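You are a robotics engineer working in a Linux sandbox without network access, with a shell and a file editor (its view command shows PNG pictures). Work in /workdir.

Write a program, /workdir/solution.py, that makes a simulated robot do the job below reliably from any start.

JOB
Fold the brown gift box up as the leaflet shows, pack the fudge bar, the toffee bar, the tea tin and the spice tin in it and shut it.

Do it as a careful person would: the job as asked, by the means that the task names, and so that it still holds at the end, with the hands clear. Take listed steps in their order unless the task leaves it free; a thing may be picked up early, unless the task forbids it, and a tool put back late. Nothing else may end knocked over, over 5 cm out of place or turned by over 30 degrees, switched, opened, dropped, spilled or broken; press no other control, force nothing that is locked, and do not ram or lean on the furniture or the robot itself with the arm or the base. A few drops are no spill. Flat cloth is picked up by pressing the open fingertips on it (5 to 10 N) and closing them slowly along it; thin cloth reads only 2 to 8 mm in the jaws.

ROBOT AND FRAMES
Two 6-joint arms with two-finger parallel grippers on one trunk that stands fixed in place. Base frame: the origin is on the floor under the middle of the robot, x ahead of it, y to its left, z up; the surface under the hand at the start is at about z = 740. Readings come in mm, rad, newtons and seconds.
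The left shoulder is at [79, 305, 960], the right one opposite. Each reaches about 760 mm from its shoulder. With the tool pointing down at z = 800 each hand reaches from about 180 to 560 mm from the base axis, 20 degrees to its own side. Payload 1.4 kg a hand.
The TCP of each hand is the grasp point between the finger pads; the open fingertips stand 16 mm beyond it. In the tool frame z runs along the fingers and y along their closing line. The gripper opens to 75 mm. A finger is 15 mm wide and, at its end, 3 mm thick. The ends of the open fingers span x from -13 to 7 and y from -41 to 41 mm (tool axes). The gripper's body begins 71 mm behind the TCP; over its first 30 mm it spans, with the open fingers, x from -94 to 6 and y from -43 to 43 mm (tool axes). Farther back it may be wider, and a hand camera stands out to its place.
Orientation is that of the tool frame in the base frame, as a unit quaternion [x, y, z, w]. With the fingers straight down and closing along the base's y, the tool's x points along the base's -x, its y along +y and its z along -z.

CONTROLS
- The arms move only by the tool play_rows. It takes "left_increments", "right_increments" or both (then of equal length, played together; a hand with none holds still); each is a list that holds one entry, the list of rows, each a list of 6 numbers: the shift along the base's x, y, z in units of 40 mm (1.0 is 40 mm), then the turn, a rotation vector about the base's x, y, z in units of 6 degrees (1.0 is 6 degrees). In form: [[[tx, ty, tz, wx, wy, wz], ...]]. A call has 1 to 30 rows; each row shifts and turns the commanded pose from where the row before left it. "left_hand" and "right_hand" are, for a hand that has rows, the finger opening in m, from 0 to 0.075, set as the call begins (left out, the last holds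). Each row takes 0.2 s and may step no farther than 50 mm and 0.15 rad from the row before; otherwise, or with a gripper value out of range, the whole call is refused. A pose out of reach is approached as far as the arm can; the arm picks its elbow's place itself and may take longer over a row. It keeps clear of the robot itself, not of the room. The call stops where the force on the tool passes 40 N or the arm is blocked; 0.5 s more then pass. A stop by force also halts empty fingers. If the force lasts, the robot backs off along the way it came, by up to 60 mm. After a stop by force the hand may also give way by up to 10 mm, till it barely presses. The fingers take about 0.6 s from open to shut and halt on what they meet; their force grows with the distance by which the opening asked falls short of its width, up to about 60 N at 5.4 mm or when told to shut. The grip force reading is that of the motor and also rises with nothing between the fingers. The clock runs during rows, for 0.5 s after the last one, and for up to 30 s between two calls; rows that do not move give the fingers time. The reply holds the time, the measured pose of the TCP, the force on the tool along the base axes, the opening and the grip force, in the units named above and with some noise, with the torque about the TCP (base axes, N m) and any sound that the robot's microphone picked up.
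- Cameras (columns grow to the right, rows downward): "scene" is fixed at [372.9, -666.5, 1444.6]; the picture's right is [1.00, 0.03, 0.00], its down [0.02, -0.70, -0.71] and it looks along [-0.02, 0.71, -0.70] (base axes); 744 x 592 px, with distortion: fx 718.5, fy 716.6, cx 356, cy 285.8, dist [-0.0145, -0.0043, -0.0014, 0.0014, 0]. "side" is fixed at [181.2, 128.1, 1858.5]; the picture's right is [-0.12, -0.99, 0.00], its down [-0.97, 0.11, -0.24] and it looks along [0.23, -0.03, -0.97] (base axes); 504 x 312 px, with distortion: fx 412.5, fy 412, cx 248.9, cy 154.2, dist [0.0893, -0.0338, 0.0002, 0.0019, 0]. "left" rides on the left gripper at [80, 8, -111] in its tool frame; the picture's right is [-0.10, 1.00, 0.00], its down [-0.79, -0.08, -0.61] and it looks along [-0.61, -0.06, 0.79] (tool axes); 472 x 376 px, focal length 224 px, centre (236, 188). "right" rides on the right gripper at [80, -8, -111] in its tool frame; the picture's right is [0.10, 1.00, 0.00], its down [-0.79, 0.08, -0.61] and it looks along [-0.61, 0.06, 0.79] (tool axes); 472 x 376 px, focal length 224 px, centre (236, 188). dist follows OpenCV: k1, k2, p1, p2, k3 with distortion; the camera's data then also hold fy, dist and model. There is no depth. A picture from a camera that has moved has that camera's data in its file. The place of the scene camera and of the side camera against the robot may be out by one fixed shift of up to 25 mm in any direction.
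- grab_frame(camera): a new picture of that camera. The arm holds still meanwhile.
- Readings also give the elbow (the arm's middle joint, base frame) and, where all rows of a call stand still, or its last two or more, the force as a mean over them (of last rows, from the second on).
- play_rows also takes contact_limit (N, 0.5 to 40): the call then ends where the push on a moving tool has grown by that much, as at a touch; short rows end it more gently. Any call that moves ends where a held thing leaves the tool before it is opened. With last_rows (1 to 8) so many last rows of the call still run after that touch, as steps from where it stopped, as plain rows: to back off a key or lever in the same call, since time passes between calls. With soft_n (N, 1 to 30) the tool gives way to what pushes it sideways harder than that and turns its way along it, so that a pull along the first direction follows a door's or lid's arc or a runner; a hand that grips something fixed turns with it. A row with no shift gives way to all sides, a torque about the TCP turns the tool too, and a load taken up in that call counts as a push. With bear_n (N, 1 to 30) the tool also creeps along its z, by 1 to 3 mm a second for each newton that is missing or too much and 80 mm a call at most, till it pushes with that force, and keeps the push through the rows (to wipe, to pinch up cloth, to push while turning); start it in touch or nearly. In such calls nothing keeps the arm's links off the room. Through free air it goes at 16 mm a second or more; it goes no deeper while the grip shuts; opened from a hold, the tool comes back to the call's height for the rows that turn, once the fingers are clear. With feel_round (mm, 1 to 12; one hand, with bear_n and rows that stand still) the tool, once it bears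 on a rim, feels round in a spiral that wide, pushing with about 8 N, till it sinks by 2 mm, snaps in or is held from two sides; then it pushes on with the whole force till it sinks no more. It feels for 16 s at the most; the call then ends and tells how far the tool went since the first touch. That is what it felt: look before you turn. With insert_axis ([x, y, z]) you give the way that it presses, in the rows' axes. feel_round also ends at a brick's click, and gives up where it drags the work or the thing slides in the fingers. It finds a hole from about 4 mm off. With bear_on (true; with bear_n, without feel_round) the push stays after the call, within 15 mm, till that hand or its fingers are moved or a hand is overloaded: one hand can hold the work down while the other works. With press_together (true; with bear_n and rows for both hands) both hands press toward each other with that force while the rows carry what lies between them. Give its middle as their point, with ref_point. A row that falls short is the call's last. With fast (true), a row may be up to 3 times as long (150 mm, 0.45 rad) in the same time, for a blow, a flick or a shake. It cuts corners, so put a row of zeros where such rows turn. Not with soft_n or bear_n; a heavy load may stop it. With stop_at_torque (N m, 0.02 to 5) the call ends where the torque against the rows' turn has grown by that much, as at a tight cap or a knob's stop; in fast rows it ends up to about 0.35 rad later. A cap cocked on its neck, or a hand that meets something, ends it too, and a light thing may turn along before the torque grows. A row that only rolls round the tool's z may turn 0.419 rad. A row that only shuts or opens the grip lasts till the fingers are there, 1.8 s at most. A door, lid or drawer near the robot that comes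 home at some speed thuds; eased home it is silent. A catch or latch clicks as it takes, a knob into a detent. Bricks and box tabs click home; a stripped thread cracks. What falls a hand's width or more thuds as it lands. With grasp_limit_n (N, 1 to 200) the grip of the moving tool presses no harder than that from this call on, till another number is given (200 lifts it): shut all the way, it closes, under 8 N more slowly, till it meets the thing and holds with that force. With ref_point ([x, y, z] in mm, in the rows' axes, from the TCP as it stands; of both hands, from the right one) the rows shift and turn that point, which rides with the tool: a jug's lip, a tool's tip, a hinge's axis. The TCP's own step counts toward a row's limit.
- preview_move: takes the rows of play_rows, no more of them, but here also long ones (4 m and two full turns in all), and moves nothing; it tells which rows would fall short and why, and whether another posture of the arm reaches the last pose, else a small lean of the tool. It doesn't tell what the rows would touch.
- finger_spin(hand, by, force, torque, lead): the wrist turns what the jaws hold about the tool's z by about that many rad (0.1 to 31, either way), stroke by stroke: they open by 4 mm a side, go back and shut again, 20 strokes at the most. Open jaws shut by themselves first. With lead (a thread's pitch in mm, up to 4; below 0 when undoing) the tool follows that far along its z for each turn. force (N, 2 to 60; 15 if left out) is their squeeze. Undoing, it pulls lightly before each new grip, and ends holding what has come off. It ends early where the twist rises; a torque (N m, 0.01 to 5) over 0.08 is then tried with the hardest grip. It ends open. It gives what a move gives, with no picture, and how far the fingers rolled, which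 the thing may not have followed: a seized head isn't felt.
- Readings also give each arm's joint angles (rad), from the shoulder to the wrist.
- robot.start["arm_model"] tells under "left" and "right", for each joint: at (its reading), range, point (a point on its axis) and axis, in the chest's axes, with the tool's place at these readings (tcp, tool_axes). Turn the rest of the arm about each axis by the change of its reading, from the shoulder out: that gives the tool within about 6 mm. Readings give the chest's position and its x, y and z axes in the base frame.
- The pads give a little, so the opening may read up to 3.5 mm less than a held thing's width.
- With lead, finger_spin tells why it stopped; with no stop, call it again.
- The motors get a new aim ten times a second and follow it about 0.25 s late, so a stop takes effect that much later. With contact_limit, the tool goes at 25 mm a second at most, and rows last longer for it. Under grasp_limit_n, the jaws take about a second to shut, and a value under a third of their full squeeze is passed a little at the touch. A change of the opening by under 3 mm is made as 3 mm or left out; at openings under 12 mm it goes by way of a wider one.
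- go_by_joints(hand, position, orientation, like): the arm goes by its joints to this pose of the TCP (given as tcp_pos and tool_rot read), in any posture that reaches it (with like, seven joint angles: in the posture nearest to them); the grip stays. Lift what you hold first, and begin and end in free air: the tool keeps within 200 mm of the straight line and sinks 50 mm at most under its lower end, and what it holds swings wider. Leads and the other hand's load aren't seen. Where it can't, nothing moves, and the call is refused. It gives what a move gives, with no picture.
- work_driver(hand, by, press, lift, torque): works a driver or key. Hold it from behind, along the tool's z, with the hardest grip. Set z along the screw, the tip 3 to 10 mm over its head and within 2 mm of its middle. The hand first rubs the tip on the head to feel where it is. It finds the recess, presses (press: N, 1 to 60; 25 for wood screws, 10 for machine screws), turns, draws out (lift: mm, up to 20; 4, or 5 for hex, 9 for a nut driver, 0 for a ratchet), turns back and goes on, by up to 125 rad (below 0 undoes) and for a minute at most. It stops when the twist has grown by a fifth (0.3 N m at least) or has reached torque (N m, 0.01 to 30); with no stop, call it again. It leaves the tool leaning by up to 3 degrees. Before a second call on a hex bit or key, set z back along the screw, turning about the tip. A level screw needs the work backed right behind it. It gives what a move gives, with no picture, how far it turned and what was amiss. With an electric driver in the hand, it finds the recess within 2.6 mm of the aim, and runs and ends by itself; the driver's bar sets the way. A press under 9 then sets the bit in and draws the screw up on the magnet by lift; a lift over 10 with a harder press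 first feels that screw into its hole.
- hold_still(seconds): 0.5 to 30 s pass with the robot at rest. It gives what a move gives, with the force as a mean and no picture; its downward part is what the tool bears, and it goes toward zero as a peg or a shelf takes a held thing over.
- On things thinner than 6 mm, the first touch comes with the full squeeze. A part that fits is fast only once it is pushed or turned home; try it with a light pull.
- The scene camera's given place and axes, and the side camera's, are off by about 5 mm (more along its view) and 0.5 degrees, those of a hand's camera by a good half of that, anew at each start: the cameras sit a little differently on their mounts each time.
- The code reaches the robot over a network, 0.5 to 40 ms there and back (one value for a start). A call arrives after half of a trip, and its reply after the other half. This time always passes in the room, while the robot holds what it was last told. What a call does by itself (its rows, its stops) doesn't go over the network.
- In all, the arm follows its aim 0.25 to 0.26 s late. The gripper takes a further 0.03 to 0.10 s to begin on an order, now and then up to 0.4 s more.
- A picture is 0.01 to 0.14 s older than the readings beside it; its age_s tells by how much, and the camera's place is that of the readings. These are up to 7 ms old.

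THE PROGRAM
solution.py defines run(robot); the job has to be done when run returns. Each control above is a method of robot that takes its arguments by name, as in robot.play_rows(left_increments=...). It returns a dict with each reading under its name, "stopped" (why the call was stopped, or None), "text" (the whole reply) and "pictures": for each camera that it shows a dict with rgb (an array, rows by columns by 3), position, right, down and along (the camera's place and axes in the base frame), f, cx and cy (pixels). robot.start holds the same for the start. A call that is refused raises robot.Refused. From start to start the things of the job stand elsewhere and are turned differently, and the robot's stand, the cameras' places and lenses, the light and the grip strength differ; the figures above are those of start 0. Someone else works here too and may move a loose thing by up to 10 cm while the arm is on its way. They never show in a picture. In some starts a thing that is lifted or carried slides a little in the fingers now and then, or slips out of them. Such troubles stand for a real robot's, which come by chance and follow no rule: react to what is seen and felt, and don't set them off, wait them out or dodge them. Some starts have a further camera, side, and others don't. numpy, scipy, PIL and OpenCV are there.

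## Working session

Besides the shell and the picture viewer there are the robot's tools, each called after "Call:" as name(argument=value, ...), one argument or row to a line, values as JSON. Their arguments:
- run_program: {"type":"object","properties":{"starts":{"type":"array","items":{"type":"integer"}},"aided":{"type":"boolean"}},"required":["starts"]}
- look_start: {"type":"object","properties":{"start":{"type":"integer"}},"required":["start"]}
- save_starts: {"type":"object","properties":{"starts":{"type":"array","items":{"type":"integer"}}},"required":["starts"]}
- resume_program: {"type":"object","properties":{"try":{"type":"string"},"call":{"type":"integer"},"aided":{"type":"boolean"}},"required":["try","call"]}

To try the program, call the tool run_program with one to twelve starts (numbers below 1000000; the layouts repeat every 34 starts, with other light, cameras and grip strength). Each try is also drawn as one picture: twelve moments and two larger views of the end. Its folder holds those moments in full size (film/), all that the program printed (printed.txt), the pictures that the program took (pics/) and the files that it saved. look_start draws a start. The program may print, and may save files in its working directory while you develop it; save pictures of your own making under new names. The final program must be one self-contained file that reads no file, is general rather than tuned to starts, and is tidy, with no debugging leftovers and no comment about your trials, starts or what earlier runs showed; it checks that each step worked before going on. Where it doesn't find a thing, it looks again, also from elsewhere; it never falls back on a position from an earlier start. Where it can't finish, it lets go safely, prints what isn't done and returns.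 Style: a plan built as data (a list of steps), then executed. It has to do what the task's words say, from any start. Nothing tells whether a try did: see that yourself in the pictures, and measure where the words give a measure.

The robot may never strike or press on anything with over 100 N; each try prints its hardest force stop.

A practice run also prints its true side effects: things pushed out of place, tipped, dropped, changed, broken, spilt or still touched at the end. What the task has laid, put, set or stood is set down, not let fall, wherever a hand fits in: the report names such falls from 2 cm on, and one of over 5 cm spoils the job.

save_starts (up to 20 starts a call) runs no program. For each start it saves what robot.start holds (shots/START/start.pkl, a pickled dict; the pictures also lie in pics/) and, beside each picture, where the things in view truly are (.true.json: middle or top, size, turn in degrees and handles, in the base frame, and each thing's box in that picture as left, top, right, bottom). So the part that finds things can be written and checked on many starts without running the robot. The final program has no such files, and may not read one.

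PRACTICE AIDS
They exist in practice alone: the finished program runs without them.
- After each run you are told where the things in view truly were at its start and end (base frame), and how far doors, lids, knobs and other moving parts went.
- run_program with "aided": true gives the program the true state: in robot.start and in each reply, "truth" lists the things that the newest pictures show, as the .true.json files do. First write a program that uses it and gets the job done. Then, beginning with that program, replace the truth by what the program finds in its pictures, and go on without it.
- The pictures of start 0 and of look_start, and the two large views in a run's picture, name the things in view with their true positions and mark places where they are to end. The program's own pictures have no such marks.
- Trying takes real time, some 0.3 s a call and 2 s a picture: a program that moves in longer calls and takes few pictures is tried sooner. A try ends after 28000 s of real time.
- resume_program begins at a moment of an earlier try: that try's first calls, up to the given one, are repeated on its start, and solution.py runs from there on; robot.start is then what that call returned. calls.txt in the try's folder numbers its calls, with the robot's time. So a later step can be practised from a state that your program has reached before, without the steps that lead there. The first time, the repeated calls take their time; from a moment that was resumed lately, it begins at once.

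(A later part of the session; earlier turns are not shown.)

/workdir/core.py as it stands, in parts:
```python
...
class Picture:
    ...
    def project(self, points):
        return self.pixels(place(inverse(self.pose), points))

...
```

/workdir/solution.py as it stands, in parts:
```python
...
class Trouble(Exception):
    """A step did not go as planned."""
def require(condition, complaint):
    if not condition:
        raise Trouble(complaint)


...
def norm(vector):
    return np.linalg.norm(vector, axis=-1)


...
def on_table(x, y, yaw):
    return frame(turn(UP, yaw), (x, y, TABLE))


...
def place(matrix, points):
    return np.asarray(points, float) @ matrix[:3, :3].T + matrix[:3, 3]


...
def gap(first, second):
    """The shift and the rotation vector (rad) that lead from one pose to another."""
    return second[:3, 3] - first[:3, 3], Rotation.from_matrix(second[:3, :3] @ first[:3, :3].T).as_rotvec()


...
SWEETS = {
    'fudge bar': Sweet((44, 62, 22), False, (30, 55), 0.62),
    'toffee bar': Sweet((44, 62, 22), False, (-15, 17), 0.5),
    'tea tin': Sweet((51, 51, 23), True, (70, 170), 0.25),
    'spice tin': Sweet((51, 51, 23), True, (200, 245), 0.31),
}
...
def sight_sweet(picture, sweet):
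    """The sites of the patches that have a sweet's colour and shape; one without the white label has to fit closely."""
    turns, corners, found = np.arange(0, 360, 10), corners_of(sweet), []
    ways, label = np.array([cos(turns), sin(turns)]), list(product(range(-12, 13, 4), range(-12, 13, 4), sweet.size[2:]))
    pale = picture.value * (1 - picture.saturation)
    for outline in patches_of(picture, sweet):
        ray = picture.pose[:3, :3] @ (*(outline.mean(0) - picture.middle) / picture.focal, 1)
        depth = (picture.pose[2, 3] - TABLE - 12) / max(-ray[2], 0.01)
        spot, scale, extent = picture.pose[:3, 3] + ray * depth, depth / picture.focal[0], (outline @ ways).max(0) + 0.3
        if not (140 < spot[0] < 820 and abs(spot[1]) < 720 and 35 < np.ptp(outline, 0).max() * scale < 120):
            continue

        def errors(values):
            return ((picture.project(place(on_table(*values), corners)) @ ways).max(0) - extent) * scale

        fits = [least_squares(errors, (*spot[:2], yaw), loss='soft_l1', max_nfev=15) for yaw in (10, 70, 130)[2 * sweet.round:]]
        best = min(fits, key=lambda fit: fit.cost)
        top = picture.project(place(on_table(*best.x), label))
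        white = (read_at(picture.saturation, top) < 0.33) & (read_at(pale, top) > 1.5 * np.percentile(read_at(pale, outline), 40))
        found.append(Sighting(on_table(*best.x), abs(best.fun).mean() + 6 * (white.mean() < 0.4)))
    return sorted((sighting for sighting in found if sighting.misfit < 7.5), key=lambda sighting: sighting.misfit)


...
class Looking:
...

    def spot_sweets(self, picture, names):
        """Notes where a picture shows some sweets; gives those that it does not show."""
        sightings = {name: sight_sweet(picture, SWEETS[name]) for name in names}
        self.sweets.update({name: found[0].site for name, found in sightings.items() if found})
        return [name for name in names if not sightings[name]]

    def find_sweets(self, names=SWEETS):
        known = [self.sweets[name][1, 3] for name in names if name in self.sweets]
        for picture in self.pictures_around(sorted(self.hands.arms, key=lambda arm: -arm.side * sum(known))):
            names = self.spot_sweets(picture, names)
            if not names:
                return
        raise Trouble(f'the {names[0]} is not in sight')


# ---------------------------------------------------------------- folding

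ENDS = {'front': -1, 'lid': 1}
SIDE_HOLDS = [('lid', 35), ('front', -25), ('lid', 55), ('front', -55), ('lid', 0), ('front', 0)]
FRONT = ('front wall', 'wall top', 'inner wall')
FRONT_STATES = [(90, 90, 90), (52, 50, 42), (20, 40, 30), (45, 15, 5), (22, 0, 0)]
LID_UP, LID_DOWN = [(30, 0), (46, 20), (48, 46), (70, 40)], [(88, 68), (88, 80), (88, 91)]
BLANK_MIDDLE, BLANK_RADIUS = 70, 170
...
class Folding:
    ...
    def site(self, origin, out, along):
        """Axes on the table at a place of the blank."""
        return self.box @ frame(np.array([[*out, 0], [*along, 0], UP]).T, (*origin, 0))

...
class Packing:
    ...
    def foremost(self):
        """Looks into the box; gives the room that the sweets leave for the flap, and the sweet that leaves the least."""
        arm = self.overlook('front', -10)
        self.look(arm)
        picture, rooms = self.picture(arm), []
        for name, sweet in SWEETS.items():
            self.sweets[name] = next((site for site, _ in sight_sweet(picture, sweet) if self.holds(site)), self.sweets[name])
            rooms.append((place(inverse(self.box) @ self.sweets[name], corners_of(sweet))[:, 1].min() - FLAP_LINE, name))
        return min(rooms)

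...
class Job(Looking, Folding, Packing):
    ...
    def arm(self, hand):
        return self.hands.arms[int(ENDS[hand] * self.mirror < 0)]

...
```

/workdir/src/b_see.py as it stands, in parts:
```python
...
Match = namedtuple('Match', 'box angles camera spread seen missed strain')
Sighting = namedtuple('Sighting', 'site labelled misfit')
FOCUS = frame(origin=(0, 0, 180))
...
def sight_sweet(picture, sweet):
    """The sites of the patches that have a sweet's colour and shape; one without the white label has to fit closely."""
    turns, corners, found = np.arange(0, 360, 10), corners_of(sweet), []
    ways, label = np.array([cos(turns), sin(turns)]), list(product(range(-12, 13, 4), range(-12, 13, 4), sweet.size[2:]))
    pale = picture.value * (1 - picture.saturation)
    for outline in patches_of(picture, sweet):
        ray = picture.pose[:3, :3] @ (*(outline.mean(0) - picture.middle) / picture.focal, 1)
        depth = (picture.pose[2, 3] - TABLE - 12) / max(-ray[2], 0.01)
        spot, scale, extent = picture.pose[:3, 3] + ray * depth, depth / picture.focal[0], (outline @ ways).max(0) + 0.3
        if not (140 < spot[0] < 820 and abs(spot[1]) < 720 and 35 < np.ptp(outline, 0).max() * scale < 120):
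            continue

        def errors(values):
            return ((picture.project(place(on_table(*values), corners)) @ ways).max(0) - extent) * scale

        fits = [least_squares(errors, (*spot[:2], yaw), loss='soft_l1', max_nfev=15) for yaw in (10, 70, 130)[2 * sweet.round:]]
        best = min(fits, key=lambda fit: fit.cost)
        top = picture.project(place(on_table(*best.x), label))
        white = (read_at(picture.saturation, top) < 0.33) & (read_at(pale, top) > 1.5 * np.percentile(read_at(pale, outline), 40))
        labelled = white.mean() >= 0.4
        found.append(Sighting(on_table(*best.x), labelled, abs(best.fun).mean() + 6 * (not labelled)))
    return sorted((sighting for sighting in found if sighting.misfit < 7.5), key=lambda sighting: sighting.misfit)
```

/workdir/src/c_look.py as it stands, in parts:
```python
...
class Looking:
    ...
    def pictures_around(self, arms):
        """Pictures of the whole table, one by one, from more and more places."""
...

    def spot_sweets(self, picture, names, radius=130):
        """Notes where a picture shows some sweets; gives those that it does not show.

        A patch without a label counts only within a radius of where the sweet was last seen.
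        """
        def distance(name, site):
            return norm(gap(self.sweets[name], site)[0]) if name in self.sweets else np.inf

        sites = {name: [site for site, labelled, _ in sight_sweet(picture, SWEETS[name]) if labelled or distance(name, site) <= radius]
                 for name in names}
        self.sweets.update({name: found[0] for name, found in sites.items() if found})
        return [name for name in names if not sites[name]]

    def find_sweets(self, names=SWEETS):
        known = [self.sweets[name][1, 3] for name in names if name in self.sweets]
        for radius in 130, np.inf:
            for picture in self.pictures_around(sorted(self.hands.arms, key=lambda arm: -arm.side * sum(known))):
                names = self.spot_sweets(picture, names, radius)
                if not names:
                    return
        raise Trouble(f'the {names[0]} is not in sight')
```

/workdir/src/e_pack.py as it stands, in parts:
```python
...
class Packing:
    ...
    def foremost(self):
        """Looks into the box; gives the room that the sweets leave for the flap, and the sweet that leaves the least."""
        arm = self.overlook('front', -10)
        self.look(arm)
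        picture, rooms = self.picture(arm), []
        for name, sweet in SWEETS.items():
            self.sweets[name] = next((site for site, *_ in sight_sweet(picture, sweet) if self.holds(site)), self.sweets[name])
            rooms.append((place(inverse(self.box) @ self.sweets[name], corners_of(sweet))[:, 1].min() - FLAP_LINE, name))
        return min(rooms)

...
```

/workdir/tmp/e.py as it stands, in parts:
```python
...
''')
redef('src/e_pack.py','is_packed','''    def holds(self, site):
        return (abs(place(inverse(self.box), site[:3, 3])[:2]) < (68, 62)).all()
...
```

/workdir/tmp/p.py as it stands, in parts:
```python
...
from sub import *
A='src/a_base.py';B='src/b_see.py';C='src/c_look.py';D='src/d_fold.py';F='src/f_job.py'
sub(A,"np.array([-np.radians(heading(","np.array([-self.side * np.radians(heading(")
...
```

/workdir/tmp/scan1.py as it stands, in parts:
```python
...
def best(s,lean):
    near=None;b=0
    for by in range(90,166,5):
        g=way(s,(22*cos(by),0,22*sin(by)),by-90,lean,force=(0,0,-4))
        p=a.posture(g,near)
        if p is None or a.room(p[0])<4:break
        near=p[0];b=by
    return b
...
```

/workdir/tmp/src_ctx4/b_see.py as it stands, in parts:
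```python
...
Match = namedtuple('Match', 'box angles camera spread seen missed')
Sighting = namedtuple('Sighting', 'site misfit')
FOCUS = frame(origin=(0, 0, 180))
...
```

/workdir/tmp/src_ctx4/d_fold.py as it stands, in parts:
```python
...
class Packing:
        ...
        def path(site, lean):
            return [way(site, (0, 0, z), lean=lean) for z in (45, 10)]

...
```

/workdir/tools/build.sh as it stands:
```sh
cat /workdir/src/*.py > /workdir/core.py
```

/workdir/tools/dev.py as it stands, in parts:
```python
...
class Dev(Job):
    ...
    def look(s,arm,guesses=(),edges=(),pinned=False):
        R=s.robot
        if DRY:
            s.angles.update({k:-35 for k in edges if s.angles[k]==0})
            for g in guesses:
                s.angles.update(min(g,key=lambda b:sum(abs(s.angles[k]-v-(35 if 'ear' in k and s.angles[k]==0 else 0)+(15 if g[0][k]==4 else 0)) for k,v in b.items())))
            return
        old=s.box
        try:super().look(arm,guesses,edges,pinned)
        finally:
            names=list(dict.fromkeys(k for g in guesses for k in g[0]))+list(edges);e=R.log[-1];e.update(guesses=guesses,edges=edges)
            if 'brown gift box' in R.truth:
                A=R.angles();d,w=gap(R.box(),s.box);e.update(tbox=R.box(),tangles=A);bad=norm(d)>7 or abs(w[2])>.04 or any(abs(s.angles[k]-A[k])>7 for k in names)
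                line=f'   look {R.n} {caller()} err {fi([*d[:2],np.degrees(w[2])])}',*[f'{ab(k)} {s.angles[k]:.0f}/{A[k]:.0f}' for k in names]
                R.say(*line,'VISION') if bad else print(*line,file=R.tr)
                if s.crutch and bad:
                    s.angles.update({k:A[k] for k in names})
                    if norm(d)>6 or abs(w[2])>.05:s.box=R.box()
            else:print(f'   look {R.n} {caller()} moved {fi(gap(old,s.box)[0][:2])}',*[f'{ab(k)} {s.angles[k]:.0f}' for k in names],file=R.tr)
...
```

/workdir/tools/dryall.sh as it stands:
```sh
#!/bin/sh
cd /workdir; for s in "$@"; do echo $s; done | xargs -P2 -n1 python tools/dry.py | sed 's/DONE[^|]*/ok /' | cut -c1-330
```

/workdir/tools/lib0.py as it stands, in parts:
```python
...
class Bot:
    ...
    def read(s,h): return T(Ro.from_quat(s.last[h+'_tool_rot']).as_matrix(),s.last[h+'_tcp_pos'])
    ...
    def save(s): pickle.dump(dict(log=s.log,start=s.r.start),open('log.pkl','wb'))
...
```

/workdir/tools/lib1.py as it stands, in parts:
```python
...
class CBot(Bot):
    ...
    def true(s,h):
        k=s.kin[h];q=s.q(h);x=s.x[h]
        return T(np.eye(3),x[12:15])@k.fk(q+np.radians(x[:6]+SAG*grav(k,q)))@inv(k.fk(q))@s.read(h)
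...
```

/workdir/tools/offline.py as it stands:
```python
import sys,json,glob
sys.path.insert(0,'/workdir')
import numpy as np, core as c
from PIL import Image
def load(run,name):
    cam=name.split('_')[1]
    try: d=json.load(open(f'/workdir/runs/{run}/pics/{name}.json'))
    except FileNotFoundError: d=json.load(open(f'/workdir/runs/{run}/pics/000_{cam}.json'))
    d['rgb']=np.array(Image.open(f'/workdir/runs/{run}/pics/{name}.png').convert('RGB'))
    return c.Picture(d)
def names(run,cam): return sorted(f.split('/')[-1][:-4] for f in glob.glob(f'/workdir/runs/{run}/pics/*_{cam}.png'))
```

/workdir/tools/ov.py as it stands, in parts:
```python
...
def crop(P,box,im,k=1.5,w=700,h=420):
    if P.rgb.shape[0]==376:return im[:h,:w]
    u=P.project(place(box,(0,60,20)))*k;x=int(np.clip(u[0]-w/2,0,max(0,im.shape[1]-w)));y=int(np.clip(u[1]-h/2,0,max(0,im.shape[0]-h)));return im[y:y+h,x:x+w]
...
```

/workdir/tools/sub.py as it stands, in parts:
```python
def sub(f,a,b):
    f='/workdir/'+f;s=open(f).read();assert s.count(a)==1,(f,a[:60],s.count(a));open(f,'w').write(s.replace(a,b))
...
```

```bash
cd /workdir && export OMP_NUM_THREADS=1 && grep -n "crutch" tools/dev.py | cut -c1-160 | head -5; printf "import sys; sys.path.insert(0,'/workdir/tools'); import dev\ndef run(robot):dev.go(robot)\n" > solution.py; sh tools/dryall.sh 8 9 2>&1 | tail -6 | cut -c1-250; cat > /tmp/fp.py <<'EOF'
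import sys; sys.path.insert(0,'/workdir/tools')
from offline import *
from multiprocessing import Pool
def one(r):
    s=int(r.split('start')[1])%34; T={}
    for f in glob.glob(f'/workdir/shots/{s}/pics/*.true.json'):
        for e in json.load(open(f))['things']: T[e['name']]=np.array(e.get('centre',[0,0,0]))[:2]
    out=[]; sc=names(r,'scene'); miss=[]
    lim=int(sc[4][:3])
    for n in sc[3:5]+[n for n in names(r,'left')+names(r,'right') if int(n[:3])<lim+3]:
        p=load(r,n)
        for k,sw in c.SWEETS.items():
            f=c.sight_sweet(p,sw)
            if k not in T: continue
            bad=[x for x in f if x.labelled and c.norm(x.site[:2,3]-T[k])>125]
            if bad: out.append((n,k,bad[0].site[:2,3].round().tolist(),round(float(bad[0].misfit),1)))
            if n==sc[4] and f and not any(x.labelled for x in f): miss.append(k)
    return r,out,miss
if __name__=='__main__':
    runs=[d.split('/')[-1] for d in sorted(glob.glob('/workdir/runs/07[36]_*')+glob.glob('/workdir/runs/05[79]_*'))]
    with Pool(2) as p:
        for r,o,m in p.map(one,runs):
            if o or m: print(r,o[:3],'unlabelled only:',m)
    print(len(runs),'runs')
EOF
timeout 560 python3 /tmp/fp.py
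```

```text
48:    crutch=False
69:                if s.crutch and bad:
86:def go(robot,resume=None,until=99,crutch=False,exact=True):
92:    j.crutch=crutch
8 | room 12.0 toffee bar fud 37,33/85,433 tof -34,-25/-71,-346 tea -34,38/152,342 spi 37,-30/-56,-257 | ols/dev.py", line 59, in <lambda> | s.angles.update(min(g,key=lambda b:sum(abs(s.angles[k]-v-(35 if 'ear' in k and s.angles[k]==0 else 0)+(15 if g
9 | room 12.0 fudge bar fud -34,-25/-101,-366 tof 37,33/188,265 tea 37,-30/45,-325 spi -34,38/120,367 | ols/dev.py", line 59, in <lambda> | s.angles.update(min(g,key=lambda b:sum(abs(s.angles[k]-v-(35 if 'ear' in k and s.angles[k]==0 else 0)+(15 if gmultiprocessing.pool.RemoteTraceback: 
"""
Traceback (most recent call last):
  File "/tmp/fp.py", line 9, in one
    lim=int(sc[4][:3])
            ~~^^^
IndexError: list index out of range
"""

The above exception was the direct cause of the following exception:

Traceback (most recent call last):
  File "/tmp/fp.py", line 22, in <module>
    for r,o,m in p.map(one,runs):
                 ~~~~~^^^^^^^^^^
IndexError: list index out of range
```

```bash
cd /workdir && export OMP_NUM_THREADS=1 && sed -i 's/g\[0\]\[k\]==4/g[0].get(k)==4/' tools/dev.py && sh tools/dryall.sh 8 9 2>&1 | tail -4 | cut -c1-220; sed -i 's/^    lim=int/    if len(sc)<5: return r,[],[]\n    lim=int/; s/print(len(runs),.runs.)/print(sum(len(names(r,"scene"))>4 for r in runs),"runs with pictures")/' /tmp/fp.py; timeout 540 python3 /tmp/fp.py 2>&1 | tail -20 | cut -c1-260; df -h /workdir | tail -1
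```

```text
9 | room 12.0 fudge bar fud -34,-25/-101,-366 tof 37,33/188,265 tea 37,-30/45,-325 spi -34,38/120,367 | ok | 662
8 | room 12.0 toffee bar fud 37,33/85,433 tof -34,-25/-71,-346 tea -34,38/152,342 spi 37,-30/-56,-257 | ok | 672
073_start225 [('000_left', 'spice tin', [809.0, -538.0], 4.6), ('007_left', 'spice tin', [758.0, -582.0], 2.5), ('012_left', 'toffee bar', [456.0, -635.0], 1.4)] unlabelled only: []
073_start228 [('045_scene', 'spice tin', [659.0, -538.0], 6.5)] unlabelled only: []
073_start229 [('015_left', 'spice tin', [410.0, -637.0], 1.6)] unlabelled only: []
073_start232 [('007_left', 'toffee bar', [583.0, -537.0], 3.4), ('007_left', 'spice tin', [592.0, -736.0], 1.6), ('010_left', 'spice tin', [558.0, -649.0], 1.3)] unlabelled only: []
073_start233 [('035_right', 'tea tin', [694.0, 678.0], 2.1), ('038_right', 'tea tin', [283.0, 476.0], 5.2)] unlabelled only: []
073_start235 [('048_left', 'spice tin', [762.0, 183.0], 3.1)] unlabelled only: []
076_start237 [('040_right', 'tea tin', [214.0, 424.0], 2.4)] unlabelled only: []
076_start239 [('033_right', 'tea tin', [802.0, 462.0], 1.6), ('040_right', 'tea tin', [720.0, 472.0], 1.3), ('043_right', 'spice tin', [362.0, 65.0], 5.4)] unlabelled only: []
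076_start242 [('039_right', 'tea tin', [540.0, 576.0], 1.5)] unlabelled only: []
076_start243 [('017_left', 'spice tin', [617.0, -459.0], 1.8), ('042_right', 'fudge bar', [510.0, 647.0], 2.4)] unlabelled only: []
076_start244 [('010_left', 'spice tin', [442.0, -512.0], 2.0)] unlabelled only: []
076_start246 [('029_right', 'fudge bar', [437.0, 724.0], 1.7), ('029_right', 'tea tin', [546.0, 625.0], 2.0), ('041_right', 'tea tin', [543.0, 690.0], 2.5)] unlabelled only: []
076_start264 [('012_left', 'spice tin', [457.0, -726.0], 7.4)] unlabelled only: []
24 runs with pictures
/dev/vda        252G  5.3G   76G   7% /
```

```bash
cd /workdir && export OMP_NUM_THREADS=1 && cat > /tmp/a.py <<'EOF'
import sys; sys.path.insert(0,'/workdir/tools')
from offline import *
from PIL import ImageDraw
W=Image.new('RGB',(900,300))
for k,(r,n,xy) in enumerate([('073_start235','048_left',(762,183)),('073_start228','045_scene',(659,-538)),('076_start239','043_right',(362,65))]):
    p=load(r,n); u,v=p.project(np.array([*xy,752.])); im=Image.fromarray(p.rgb); ImageDraw.Draw(im).ellipse((u-22,v-22,u+22,v+22),outline='red')
    W.paste(im.crop((int(u)-75,int(v)-75,int(u)+75,int(v)+75)).resize((300,300)),(300*k,0))
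W.save('/tmp/chk.png')
EOF
python3 /tmp/a.py
```

```text
(no output)
```

View /tmp/chk.png

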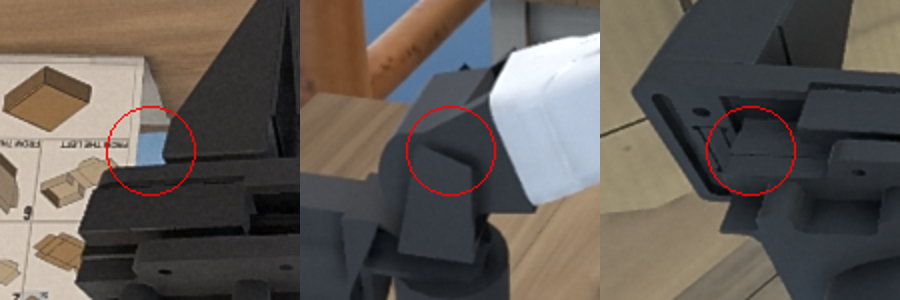

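```bash
cd /workdir && export OMP_NUM_THREADS=1 && cat > /tmp/fp.py <<'EOF'
import sys; sys.path.insert(0,'/workdir/tools')
from offline import *
from multiprocessing import Pool
def one(r):
    s=int(r.split('start')[1])%34; T={}
    for f in glob.glob(f'/workdir/shots/{s}/pics/*.true.json'):
        for e in json.load(open(f))['things']: T[e['name']]=np.array(e.get('centre',[0,0,0]))[:2]
    out=[]; sc=names(r,'scene')
    for n in sc[4:5]+[n for n in names(r,'left')+names(r,'right') if int(sc[4][:3])<int(n[:3])<int(sc[5][:3])]:
        p=load(r,n)
        for k,sw in c.SWEETS.items():
            f=c.sight_sweet(p,sw)
            if k in T and f: out.append(('scene' in n,bool(c.norm(f[0].site[:2,3]-T[k])<110),round(float(f[0].misfit),1)))
    return out
if __name__=='__main__':
    runs=[d.split('/')[-1] for d in sorted(glob.glob('/workdir/runs/07[36]_*'))]
    with Pool(2) as p: o=sum(p.map(one,runs),[])
    for sc in True,False:
        v=sorted(m for a,b,m in o if a==sc and b); print('scene' if sc else 'hand',len(v),'median',np.median(v),'top',v[-14:],'false',[m for a,b,m in o if a==sc and not b])
EOF
timeout 540 python3 /tmp/fp.py
```

```text
scene 80 median 2.0 top [3.5, 3.6, 3.7, 3.8, 3.8, 3.8, 3.9, 4.3, 4.4, 5.4, 5.6, 6.1, 6.8, 7.4] false []
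hand 39 median 1.6 top [2.5, 2.6, 3.3, 3.4, 3.4, 3.5, 3.5, 3.7, 3.8, 3.8, 4.0, 4.7, 6.7, 7.3] false [1.3, 3.5, 1.7, 3.1, 6.9]
```

```bash
cd /workdir && export OMP_NUM_THREADS=1 && python3 - <<'EOF'
import sys,re; sys.path.insert(0,'tools')
from sub import sub
sub('src/b_see.py',"'site labelled misfit'","'site misfit'")
sub('src/b_see.py',"""        labelled = white.mean() >= 0.4
        found.append(Sighting(on_table(*best.x), labelled, abs(best.fun).mean() + 6 * (not labelled)))
""","""        found.append(Sighting(on_table(*best.x), abs(best.fun).mean() + 6 * (white.mean() < 0.4)))
""")
sub('src/e_pack.py',"for site, *_ in sight_sweet","for site, _ in sight_sweet")
t=open('src/c_look.py').read()
a=t.index('    def spot_sweets('); end="        raise Trouble(f'the {names[0]} is not in sight')\n"; b=t.index(end)+len(end)
t=t[:a]+'''    def spot_sweets(self, picture, names):
        """Notes where a picture shows some sweets; gives the others. A poor fit counts only near a sweet's last known place."""
        def counts(name, site, misfit):
            return misfit < 3 or name in self.sweets and norm(gap(self.sweets[name], site)[0]) < 130

        sites = {name: [found.site for found in sight_sweet(picture, SWEETS[name]) if counts(name, *found)] for name in names}
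        self.sweets.update({name: found[0] for name, found in sites.items() if found})
        return [name for name in names if not sites[name]]

    def find_sweets(self, names=SWEETS):
        """Looks around until some sweets are plainly seen; failing that, takes the best fit in all those pictures."""
        known, pictures = [self.sweets[name][1, 3] for name in names if name in self.sweets], []
        for picture in self.pictures_around(sorted(self.hands.arms, key=lambda arm: -arm.side * sum(known))):
            pictures.append(picture)
            names = self.spot_sweets(picture, names)
            if not names:
                return
        for name in names:
            sightings = [found for picture in pictures for found in sight_sweet(picture, SWEETS[name])]
            require(sightings, f'the {name} is not in sight')
            self.sweets[name] = min(sightings, key=lambda found: found.misfit).site
'''+t[b:]
open('src/c_look.py','w').write(t)
EOF
sh tools/build.sh; sh tools/dryall.sh 8 9 2>&1 | tail -2 | cut -c1-200; cat solution.py
```

```text
8 | room 12.0 toffee bar fud 37,33/85,433 tof -34,-25/-71,-346 tea -34,38/152,342 spi 37,-30/-56,-257 | ok | 672
9 | room 12.0 fudge bar fud -34,-25/-101,-366 tof 37,33/188,265 tea 37,-30/45,-325 spi -34,38/120,367 | ok | 662
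import sys; sys.path.insert(0,'/workdir/tools'); import dev
def run(robot):dev.go(robot)
```

Call:
run_program(
  starts=[241,246,264,242],
  aided=true,
)

```text
start 241: the program ran to its end; ended at 922 s after 618 calls; force stops 1, the hardest at 40 N; side effects: none; picture: runs/077_start241/film.png
truly, at the start (base frame, mm): brown gift box middle [462.0, 22.0, 741.0], turned 156.0 degrees; fudge bar middle [470.0, 487.0, 751.0], turned 90.0 degrees; brown gift box inside top [461.0, 21.0, 743.0], turned 156.0 degrees; toffee bar middle [231.0, -288.0, 751.0], turned 99.0 degrees; tea tin middle [396.0, 354.0, 751.0], turned -39.0 degrees; spice tin middle [506.0, -376.0, 751.0], turned -88.0 degrees; brown gift box right front ear middle [403.0, 162.0, 741.0], turned to -0.0 degrees (shut 90.0, open 0.0); brown gift box right side middle [361.0, 66.0, 741.0], turned to -0.0 degrees (shut 90.0, open 0.0); brown gift box right back ear middle [320.0, -30.0, 741.0], turned to 0.0 degrees (shut 90.0, open 0.0); brown gift box right lid wing middle [288.0, -129.0, 741.0], turned to 0.0 degrees (shut 90.0, open 0.0); brown gift box front wall middle [503.0, 118.0, 741.0], turned to -0.0 degrees (shut 90.0, open 0.0); brown gift box wall top middle [515.0, 145.0, 741.0], turned to -0.0 degrees (shut 90.0, open 0.0); brown gift box inner wall middle [526.0, 171.0, 741.0], turned to -0.0 degrees (shut 90.0, open 0.0); brown gift box lid middle [380.0, -165.0, 741.0], turned to 0.0 degrees (shut 90.0, open 0.0); brown gift box back wall middle [420.0, -74.0, 741.0], turned to -0.0 degrees (shut 90.0, open 0.0); brown gift box lid flap middle [342.0, -252.0, 741.0], turned to 0.0 degrees (shut 90.0, open 0.0)
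truly, at the end (base frame, mm): brown gift box middle [382.0, 28.0, 741.0], turned -180.0 degrees; fudge bar middle [345.0, 53.0, 754.0], turned -90.0 degrees; brown gift box inside top [382.0, 27.0, 743.0], turned -180.0 degrees; toffee bar middle [416.0, -11.0, 754.0], turned -90.0 degrees; tea tin middle [416.0, 56.0, 754.0], turned -144.0 degrees; spice tin middle [347.0, -13.0, 754.0], turned 146.0 degrees; brown gift box wall top middle [382.0, 105.0, 793.0], turned to 89.8 degrees (shut 90.0, open 0.0); brown gift box right front ear middle [327.0, 104.0, 767.0], turned to 89.6 degrees (shut 90.0, open 0.0); brown gift box front wall middle [382.0, 108.0, 767.0], turned to 89.4 degrees (shut 90.0, open 0.0); brown gift box inner wall middle [382.0, 101.0, 767.0], turned to 89.4 degrees (shut 90.0, open 0.0); brown gift box lid flap middle [382.0, 96.0, 773.0], turned to 87.8 degrees (shut 90.0, open 0.0); brown gift box left front ear middle [437.0, 105.0, 767.0], turned to 89.6 degrees (shut 90.0, open 0.0); brown gift box right back ear middle [327.0, -48.0, 767.0], turned to 89.5 degrees (shut 90.0, open 0.0); brown gift box back wall middle [382.0, -52.0, 767.0], turned to 87.5 degrees (shut 90.0, open 0.0); brown gift box lid middle [382.0, 21.0, 793.0], turned to 91.8 degrees (shut 90.0, open 0.0); brown gift box right lid wing middle [304.0, 24.0, 774.0], turned to 92.8 degrees (shut 90.0, open 0.0)
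truly, parts that move: brown gift box right front ear turns from 90 (shut) to 0 (open) degrees: -0 at the start, -78.5 to 170.4 on the way, 89.6 at the end; brown gift box right side turns from 90 (shut) to 0 (open) degrees: -0 at the start, -0 to 161.1 on the way, 90.7 at the end; brown gift box right back ear turns from 90 (shut) to 0 (open) degrees: 0 at the start, -78.4 to 171.9 on the way, 89.5 at the end; brown gift box right lid wing turns from 90 (shut) to 0 (open) degrees: 0 at the start, 0 to 172 on the way, 92.8 at the end; brown gift box front wall turns from 90 (shut) to 0 (open) degrees: -0 at the start, -0 to 90.5 on the way, 89.4 at the end; brown gift box wall top turns from 90 (shut) to 0 (open) degrees: -0 at the start, -0 to 97.7 on the way, 89.8 at the end; brown gift box inner wall turns from 90 (shut) to 0 (open) degrees: -0 at the start, -0 to 110 on the way, 89.4 at the end; brown gift box lid turns from 90 (shut) to 0 (open) degrees: 0 at the start, -1.6 to 92.1 on the way, 91.8 at the end

start 246: the program ran to its end; ended at 1089 s after 727 calls; force stops 5, the hardest at 49 N; side effects: none; picture: runs/077_start246/film.png
truly, at the start (base frame, mm): brown gift box middle [443.0, 122.0, 741.0], turned 18.0 degrees; fudge bar middle [390.0, 560.0, 751.0], turned 86.0 degrees; brown gift box inside top [442.0, 123.0, 743.0], turned 18.0 degrees; toffee bar middle [482.0, -229.0, 751.0], turned 98.0 degrees; tea tin middle [482.0, 494.0, 751.0], turned 131.0 degrees; spice tin middle [469.0, -140.0, 751.0], turned 117.0 degrees; brown gift box left lid wing middle [285.0, 289.0, 741.0], turned to 0.0 degrees (shut 90.0, open 0.0); brown gift box lid middle [380.0, 316.0, 741.0], turned to 0.0 degrees (shut 90.0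, open 0.0); brown gift box left back ear middle [306.0, 187.0, 741.0], turned to 0.0 degrees (shut 90.0, open 0.0); brown gift box lid flap middle [351.0, 406.0, 741.0], turned to 0.0 degrees (shut 90.0, open 0.0); brown gift box back wall middle [410.0, 222.0, 741.0], turned to -0.0 degrees (shut 90.0, open 0.0); brown gift box right lid wing middle [473.0, 350.0, 741.0], turned to 0.0 degrees (shut 90.0, open 0.0); brown gift box right back ear middle [515.0, 255.0, 741.0], turned to 0.0 degrees (shut 90.0, open 0.0); brown gift box left side middle [338.0, 88.0, 741.0], turned to -0.0 degrees (shut 90.0, open 0.0); brown gift box right side middle [547.0, 156.0, 741.0], turned to -0.0 degrees (shut 90.0, open 0.0); brown gift box left front ear middle [371.0, -12.0, 741.0], turned to -0.0 degrees (shut 90.0, open 0.0)
truly, at the end (base frame, mm): brown gift box middle [405.0, -70.0, 741.0], turned 3.0 degrees; fudge bar middle [439.0, -39.0, 754.0], turned -87.0 degrees; brown gift box inside top [405.0, -68.0, 743.0], turned 3.0 degrees; toffee bar middle [368.0, -93.0, 754.0], turned 93.0 degrees; tea tin middle [365.0, -37.0, 754.0], turned 17.0 degrees; spice tin middle [442.0, -100.0, 754.0], turned 179.0 degrees; brown gift box lid flap middle [396.0, 108.0, 893.0], turned to 79.7 degrees (shut 90.0, open 0.0); brown gift box wall top middle [409.0, -146.0, 792.0], turned to 92.5 degrees (shut 90.0, open 0.0); brown gift box left front ear middle [354.0, -148.0, 767.0], turned to 89.6 degrees (shut 90.0, open 0.0); brown gift box front wall middle [409.0, -149.0, 767.0], turned to 89.5 degrees (shut 90.0, open 0.0); brown gift box inner wall middle [408.0, -142.0, 767.0], turned to 86.7 degrees (shut 90.0, open 0.0); brown gift box lid middle [397.0, 92.0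, 815.0], turned to 56.3 degrees (shut 90.0, open 0.0); brown gift box left lid wing middle [319.0, 72.0, 826.0], turned to 93.5 degrees (shut 90.0, open 0.0); brown gift box right front ear middle [463.0, -143.0, 767.0], turned to 89.6 degrees (shut 90.0, open 0.0); brown gift box left side middle [321.0, -74.0, 767.0], turned to 90.9 degrees (shut 90.0, open 0.0); brown gift box right lid wing middle [476.0, 80.0, 826.0], turned to 93.8 degrees (shut 90.0, open 0.0)
truly, parts that move: brown gift box left lid wing turns from 90 (shut) to 0 (open) degrees: 0 at the start, 0 to 172 on the way, 93.5 at the end; brown gift box lid turns from 90 (shut) to 0 (open) degrees: 0 at the start, -1.8 to 102.3 on the way, 56.3 at the end; brown gift box left back ear turns from 90 (shut) to 0 (open) degrees: 0 at the start, -72 to 171.8 on the way, 88.1 at the end; brown gift box lid flap turns from 90 (shut) to 0 (open) degrees: 0 at the start, 0 to 134.2 on the way, 79.7 at the end; brown gift box back wall turns from 90 (shut) to 0 (open) degrees: -0 at the start, -1.7 to 24.4 on the way, 9.9 at the end; brown gift box right lid wing turns from 90 (shut) to 0 (open) degrees: 0 at the start, 0 to 172 on the way, 93.8 at the end; brown gift box right back ear turns from 90 (shut) to 0 (open) degrees: 0 at the start, -76.3 to 171.9 on the way, 88.3 at the end; brown gift box left side turns from 90 (shut) to 0 (open) degrees: -0 at the start, -0 to 159.4 on the way, 90.9 at the end

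start 264: the program ran to its end; ended at 861 s after 592 calls; force stops 2, the hardest at 40 N; side effects: none; picture: runs/077_start264/film.png
truly, at the start (base frame, mm): brown gift box middle [348.0, -187.0, 741.0], turned 35.0 degrees; fudge bar middle [336.0, 348.0, 751.0], turned -2.0 degrees; brown gift box inside top [347.0, -186.0, 743.0], turned 35.0 degrees; toffee bar middle [555.0, -441.0, 751.0], turned 8.0 degrees; tea tin middle [432.0, 145.0, 751.0], turned 105.0 degrees; spice tin middle [475.0, -520.0, 751.0], turned 162.0 degrees; brown gift box right lid wing middle [310.0, 40.0, 741.0], turned to 0.0 degrees (shut 90.0, open 0.0); brown gift box left front ear middle [318.0, -336.0, 741.0], turned to -0.0 degrees (shut 90.0, open 0.0); brown gift box lid middle [230.0, -20.0, 741.0], turned to -0.0 degrees (shut 90.0, open 0.0); brown gift box wall top middle [424.0, -297.0, 741.0], turned to -0.0 degrees (shut 90.0, open 0.0); brown gift box front wall middle [408.0, -273.0, 741.0], turned to -0.0 degrees (shut 90.0, open 0.0); brown gift box inner wall middle [441.0, -320.0, 741.0], turned to -0.0 degrees (shut 90.0, open 0.0); brown gift box lid flap middle [176.0, 58.0, 741.0], turned to 0.0 degrees (shut 90.0, open 0.0); brown gift box right back ear middle [377.0, -39.0, 741.0], turned to 0.0 degrees (shut 90.0, open 0.0); brown gift box back wall middle [287.0, -101.0, 741.0], turned to -0.0 degrees (shut 90.0, open 0.0); brown gift box left side middle [258.0, -250.0, 741.0], turned to 0.0 degrees (shut 90.0, open 0.0)
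truly, at the end (base frame, mm): brown gift box middle [386.0, -30.0, 741.0], turned 0.0 degrees; fudge bar middle [420.0, 3.0, 754.0], turned -90.0 degrees; brown gift box inside top [386.0, -29.0, 743.0], turned 0.0 degrees; toffee bar middle [349.0, -58.0, 754.0], turned 90.0 degrees; tea tin middle [349.0, 11.0, 754.0], turned 31.0 degrees; brown gift box wall top middle [386.0, -107.0, 793.0], turned to 89.9 degrees (shut 90.0, open 0.0); brown gift box left front ear middle [331.0, -106.0, 767.0], turned to 89.6 degrees (shut 90.0, open 0.0); brown gift box front wall middle [386.0, -110.0, 767.0], turned to 89.4 degrees (shut 90.0, open 0.0); brown gift box lid flap middle [386.0, -98.0, 773.0], turned to 87.8 degrees (shut 90.0, open 0.0); brown gift box inner wall middle [386.0, -103.0, 767.0], turned to 89.3 degrees (shut 90.0, open 0.0); brown gift box right front ear middle [440.0, -107.0, 767.0], turned to 89.6 degrees (shut 90.0, open 0.0); brown gift box left back ear middle [331.0, 46.0, 767.0], turned to 89.5 degrees (shut 90.0, open 0.0); brown gift box back wall middle [386.0, 50.0, 767.0], turned to 87.5 degrees (shut 90.0, open 0.0); brown gift box lid middle [386.0, -23.0, 793.0], turned to 91.8 degrees (shut 90.0, open 0.0); brown gift box left lid wing middle [308.0, -27.0, 774.0], turned to 93.5 degrees (shut 90.0, open 0.0); brown gift box left side middle [302.0, -30.0, 767.0], turned to 90.0 degrees (shut 90.0, open 0.0)
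truly, parts that move: brown gift box right lid wing turns from 90 (shut) to 0 (open) degrees: 0 at the start, 0 to 172 on the way, 94.3 at the end; brown gift box left front ear turns from 90 (shut) to 0 (open) degrees: -0 at the start, -77.7 to 169.3 on the way, 89.6 at the end; brown gift box lid turns from 90 (shut) to 0 (open) degrees: -0 at the start, -0.8 to 92.1 on the way, 91.8 at the end; brown gift box wall top turns from 90 (shut) to 0 (open) degrees: -0 at the start, -0 to 97.7 on the way, 89.9 at the end; brown gift box front wall turns from 90 (shut) to 0 (open) degrees: -0 at the start, -0 to 90.5 on the way, 89.4 at the end; brown gift box inner wall turns from 90 (shut) to 0 (open) degrees: -0 at the start, -0 to 110.2 on the way, 89.3 at the end; brown gift box lid flap turns from 90 (shut) to 0 (open) degrees: 0 at the start, 0 to 134.3 on the way, 87.8 at the end; brown gift box right back ear turns from 90 (shut) to 0 (open) degrees: 0 at the start, -78.8 to 171.8 on the way, 89.5 at the end

start 242: the program ran to its end; ended at 864 s after 586 calls; force stops 0; side effects: none; picture: runs/077_start242/film.png
truly, at the start (base frame, mm): brown gift box middle [339.0, 127.0, 741.0], turned 154.0 degrees; fudge bar middle [376.0, 493.0, 751.0], turned 108.0 degrees; brown gift box inside top [338.0, 125.0, 743.0], turned 154.0 degrees; toffee bar middle [472.0, -189.0, 751.0], turned 7.0 degrees; tea tin middle [523.0, 450.0, 751.0], turned 14.0 degrees; spice tin middle [418.0, -327.0, 751.0], turned 161.0 degrees; brown gift box right front ear middle [285.0, 269.0, 741.0], turned to -0.0 degrees (shut 90.0, open 0.0); brown gift box left lid wing middle [338.0, -103.0, 741.0], turned to 0.0 degrees (shut 90.0, open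 0.0); brown gift box inner wall middle [409.0, 273.0, 741.0], turned to 0.0 degrees (shut 90.0, open 0.0); brown gift box lid flap middle [209.0, -143.0, 741.0], turned to 0.0 degrees (shut 90.0, open 0.0); brown gift box wall top middle [396.0, 247.0, 741.0], turned to -0.0 degrees (shut 90.0, open 0.0); brown gift box front wall middle [384.0, 221.0, 741.0], turned to -0.0 degrees (shut 90.0, open 0.0); brown gift box right side middle [240.0, 174.0, 741.0], turned to -0.0 degrees (shut 90.0, open 0.0); brown gift box lid middle [250.0, -58.0, 741.0], turned to 0.0 degrees (shut 90.0, open 0.0)
truly, at the end (base frame, mm): brown gift box middle [385.0, 31.0, 741.0], turned -180.0 degrees; fudge bar middle [348.0, 58.0, 754.0], turned -89.0 degrees; brown gift box inside top [385.0, 29.0, 743.0], turned -180.0 degrees; toffee bar middle [419.0, -4.0, 754.0], turned 90.0 degrees; tea tin middle [419.0, 64.0, 754.0], turned -108.0 degrees; spice tin middle [348.0, -11.0, 754.0], turned -110.0 degrees; brown gift box wall top middle [384.0, 107.0, 793.0], turned to 88.9 degrees (shut 90.0, open 0.0); brown gift box right front ear middle [330.0, 106.0, 767.0], turned to 89.6 degrees (shut 90.0, open 0.0); brown gift box front wall middle [384.0, 110.0, 767.0], turned to 89.4 degrees (shut 90.0, open 0.0); brown gift box inner wall middle [384.0, 103.0, 767.0], turned to 90.3 degrees (shut 90.0, open 0.0); brown gift box lid flap middle [385.0, 99.0, 773.0], turned to 87.7 degrees (shut 90.0, open 0.0); brown gift box left front ear middle [439.0, 107.0, 767.0], turned to 89.6 degrees (shut 90.0, open 0.0); brown gift box right back ear middle [331.0, -46.0, 767.0], turned to 89.5 degrees (shut 90.0, open 0.0); brown gift box back wall middle [386.0, -49.0, 767.0],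 turned to 87.5 degrees (shut 90.0, open 0.0); brown gift box lid middle [385.0, 24.0, 793.0], turned to 91.9 degrees (shut 90.0, open 0.0); brown gift box right lid wing middle [306.0, 26.0, 774.0], turned to 91.5 degrees (shut 90.0, open 0.0)
truly, parts that move: brown gift box right front ear turns from 90 (shut) to 0 (open) degrees: -0 at the start, -76.7 to 169.4 on the way, 89.6 at the end; brown gift box left lid wing turns from 90 (shut) to 0 (open) degrees: 0 at the start, 0 to 172 on the way, 93 at the end; brown gift box inner wall turns from 90 (shut) to 0 (open) degrees: 0 at the start, 0 to 103.2 on the way, 90.3 at the end; brown gift box lid flap turns from 90 (shut) to 0 (open) degrees: 0 at the start, 0 to 134.8 on the way, 87.7 at the end; brown gift box wall top turns from 90 (shut) to 0 (open) degrees: -0 at the start, -0 to 97.6 on the way, 88.9 at the end; brown gift box front wall turns from 90 (shut) to 0 (open) degrees: -0 at the start, -0 to 90.5 on the way, 89.4 at the end; brown gift box right side turns from 90 (shut) to 0 (open) degrees: -0 at the start, -0 to 160.6 on the way, 90.5 at the end; brown gift box lid turns from 90 (shut) to 0 (open) degrees: 0 at the start, -1.5 to 92.8 on the way, 91.9 at the end
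```

```bash
cd /workdir; cut -c1-260 runs/077_start246/sum.txt | sed -n '7,40p'; for s in 241 264 242; do echo == $s; grep -E '!!|VISION|STOP|reach' runs/077_start$s/sum.txt | cut -c1-200 | head -8; grep -E "look .*(gauge_lid|swing_lid|raise_back)" runs/077_start$s/trace.txt; done
```

```text
== 5 square sides 177-211 t303 ns:86 nfe:-34 nbe:-34 fs:88 ffe:-37 fbe:-37
== 6 fold front ears in 211-235 t345 ns:82 nfe:88 fs:82 ffe:88
== 7 fold back ears in 235-260 t388 ns:76 nbe:88 fs:71 fbe:88
== 8 straighten far side 260-275 t407 fs:89
== 9 start front wall 275-290 t424 FW:26 ns:87
== 10 lock front wall 290-318 t481 FW:89 wt:90 iw:90
== 11 fold near wing 318-397 t572 nw:61
== 12 fold far wing 397-433 t616 fw:61
   look 454 gauge:1022 err 1,1,0 flap 20/29 VISION
== 13 fold flap 433-469 t662 flap:69
== 14 square wings 469-500 t706 nw:94 fw:94
   look 514 inspect:779<raise_ba err 1,6,0 BW 22/8 VISION
== 15 fold back wall up 500-517 t734 BW:7
== 16 pack fudge bar 517-532 t762
== 17 pack toffee bar 532-546 t787
== 18 pack tea tin 546-560 t811
== 19 pack spice tin 560-574 t833
   room 9.9 spice tin fud 36,45/34,43 tof -38,-21/-37,-24 tea -39,56/-37,49 spi 37,-33/38,-34
== 20 leave room for flap 574-578 t835
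589 swing_li:1259 l e0,-2,27 F2,-1,2 w70  stopped in row 16 (left hand): the force on the tool passed its limit at 42 N (the readings are from after the stop); the commanded pose is now the me
!! 591 shut the lid: the left hand was held up
612 swing_li:1259 l e-4,1,12 F2,1,3 w70  stopped in row 16 (left hand): the force on the tool passed its limit at 40 N (the readings are from after the stop); the commanded pose is now the me
!! 614 shut the lid: the left hand was held up
635 swing_li:1259 l e-3,0,22 F-2,-1,4 w70  stopped in row 16 (left hand): the force on the tool passed its limit at 42 N (the readings are from after the stop); the commanded pose is now the me
!! 637 shut the lid: the left hand was held up
658 swing_li:1259 l e-2,-1,27 F1,0,3 w70  stopped in row 16 (left hand): the force on the tool passed its limit at 43 N (the readings are from after the stop); the commanded pose is now the me
!! 660 shut the lid: the left hand was held up
   look 675 gauge_li:1302 err 0,-1,0 BW 15/7 lid -10/-1 VISION
681 swing_li:1259 l e-2,1,28 F0,1,2 w70  stopped in row 16 (left hand): the force on the tool passed its limit at 49 N (the readings are from after the stop); the commanded pose is now the me
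!! 683 shut the lid: the left hand was held up
   look 698 gauge_li:1302 err 0,0,0 BW 14/7 lid -1/-1 VISION
   look 709 swing_li:1266 err -13,37,-3 lid 61/100 VISION
719 tuck_fla:1295 l e1,3,-4 F0,0,0 w70 B:(405,-68,3,0) BW:13 lid:78 flap:114 nbe:88 fbe:88 fud:(439,-37,754,0) tof:(368,-91,754,0) tea:(365,-35,754,0) spi:(442,-98,754,0) stopped in row 6 (left hand): the held thing left the tool; the commanded pose is now the
!! 721 shut the lid: the left hand was held up
== 241
   look 423 gauge:1022 err 0,-1,-1 flap 19/26 VISION
!! 537 pack the spice tin: the right hand was held up
== 264
== 242
   look 580 is_shut:1311 err -1,0,0 BW 90/88 lid 85/92 VISION
```

```bash
cd /workdir && awk '($1>=500 && $1<=517) || ($1=="look" && $2>=500 && $2<=517) || ($1=="look" && $2>=578 && $2<=640)' runs/077_start246/trace.txt | cut -c1-210; echo; for s in 241 264 242; do echo == $s; grep -E "look .*(gauge_li|swing_li|raise_ba)" runs/077_start$s/trace.txt | grep -E "BW|lid"; done; grep -E "^[0-9]+ .*raise_ba" runs/077_start264/trace.txt | cut -c1-200;  grep -E "reach|stopped" runs/077_start241/trace.txt runs/077_start264/trace.txt | cut -c1-330
```

```text
   look 500 inspect:779<square_u err 1,2,0 fw 94/94 nw 95/94
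501 park:869<grip_tra l e1,2,4 F2,0,0 w75 
502 approach:875<grip_tra r e0,-3,-1 F1,-1,2 w40 
   look 504 approach:876<grip_tra err -1,2,0
505 grip_tra:996 r e-2,-2,0 F-1,-1,2 w40 
506 grip_tra:997 r e-2,-2,-1 F1,-2,1 w2 
507 raise_ba:1238 r e1,13,7 F-1,0,7 w2 B:(387,-149,1,24) BW:24
508 raise_ba:1239 r e5,1,8 F-1,-3,10 w2 B:(389,-100,-1,0) BW:8
509 raise_ba:1241 r e9,4,8 F-2,-3,5 w2 B:(394,-26,0,2)
510 raise_ba:1242 r e6,3,3 F-2,-2,1 w40 
511 overlook:775 r e-1,-3,2 F0,1,-4 w40 
512 overlook:775 r e0,-2,0 F-4,-4,0 w0 
   look 514 inspect:779<raise_ba err 1,6,0 BW 22/8 VISION
515 press_fr:1202 r e-1,-3,-3 F5,3,0 w0 
516 press_fr:1203 r e-1,0,-2 F2,2,24 w0 
517 press_fr:1205 r e-1,-3,0 F-1,0,-2 w0 
   look 583 gauge_li:1302 err 0,-1,0 BW 13/7 lid -8/-1
   look 586 inspect:779<gauge_li err 0,1,1
   look 601 inspect:779<take_sto err 0,0,1
   look 606 gauge_li:1302 err 1,0,0 BW 13/7 lid -2/-1
   look 609 inspect:779<gauge_li err 0,1,1
   look 624 inspect:779<take_sto err 1,1,0
   look 629 gauge_li:1302 err 1,-1,0 BW 13/7 lid -5/-1
   look 632 inspect:779<gauge_li err 0,0,0

== 241
   look 483 inspect:779<raise_ba err 1,-5,0 BW 31/32
   look 586 gauge_li:1302 err 2,1,0 BW 31/33 lid 2/-0
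   look 597 swing_li:1266 err 2,2,-1 lid 64/65
== 264
   look 495 inspect:779<raise_ba err 0,0,0 BW 31/32
   look 560 gauge_li:1302 err 0,-1,0 BW 31/32 lid -0/-0
   look 571 swing_li:1266 err 1,1,-1 lid 62/61
== 242
   look 481 inspect:779<raise_ba err 0,1,-1 BW 31/32
   look 554 gauge_li:1302 err 0,0,0 BW 31/32 lid 0/-0
   look 565 swing_li:1266 err 0,0,-1 lid 65/64
488 raise_ba:1238 r e2,2,3 F0,-1,4 w2 B:(387,-166,0,88) BW:88
489 raise_ba:1239 r e2,-4,-3 F0,0,2 w2 B:(387,-103,0,1) BW:32
490 raise_ba:1241 r e-1,-2,-4 F-2,-2,2 w2 B:(385,-32,0,0)
491 raise_ba:1242 r e-1,0,-3 F-2,-2,1 w40 
runs/077_start241/trace.txt:98 stroke:898 r e-16,0,12 F1,1,0 w56 B:(462,21,-22,0) ns:11 stopped in row 3 (right hand): the force on the tool passed its limit at 40 N (the readings are from after the stop); the commanded pose is now the me
runs/077_start241/trace.txt:535 carry:1442 r e109,-159,128 F-5,-3,-2 w21 spi:(499,-224,751,0) heard: thud stopped in row 15 (right hand): the held thing left the tool; the commanded pose is now the measured one
runs/077_start264/trace.txt:70 stroke:898 r e-11,-9,7 F1,0,1 w57 ns:11 stopped in row 3 (right hand): the force on the tool passed its limit at 40 N (the readings are from after the stop); the commanded pose is now the me
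runs/077_start264/trace.txt:139 stroke:898 r e23,4,17 F1,0,1 w46 B:(371,-100,0,0) fs:24 stopped in row 3 (right hand): the force on the tool passed its limit at 40 N (the readings are from after the stop); the commanded pose is now the me
```

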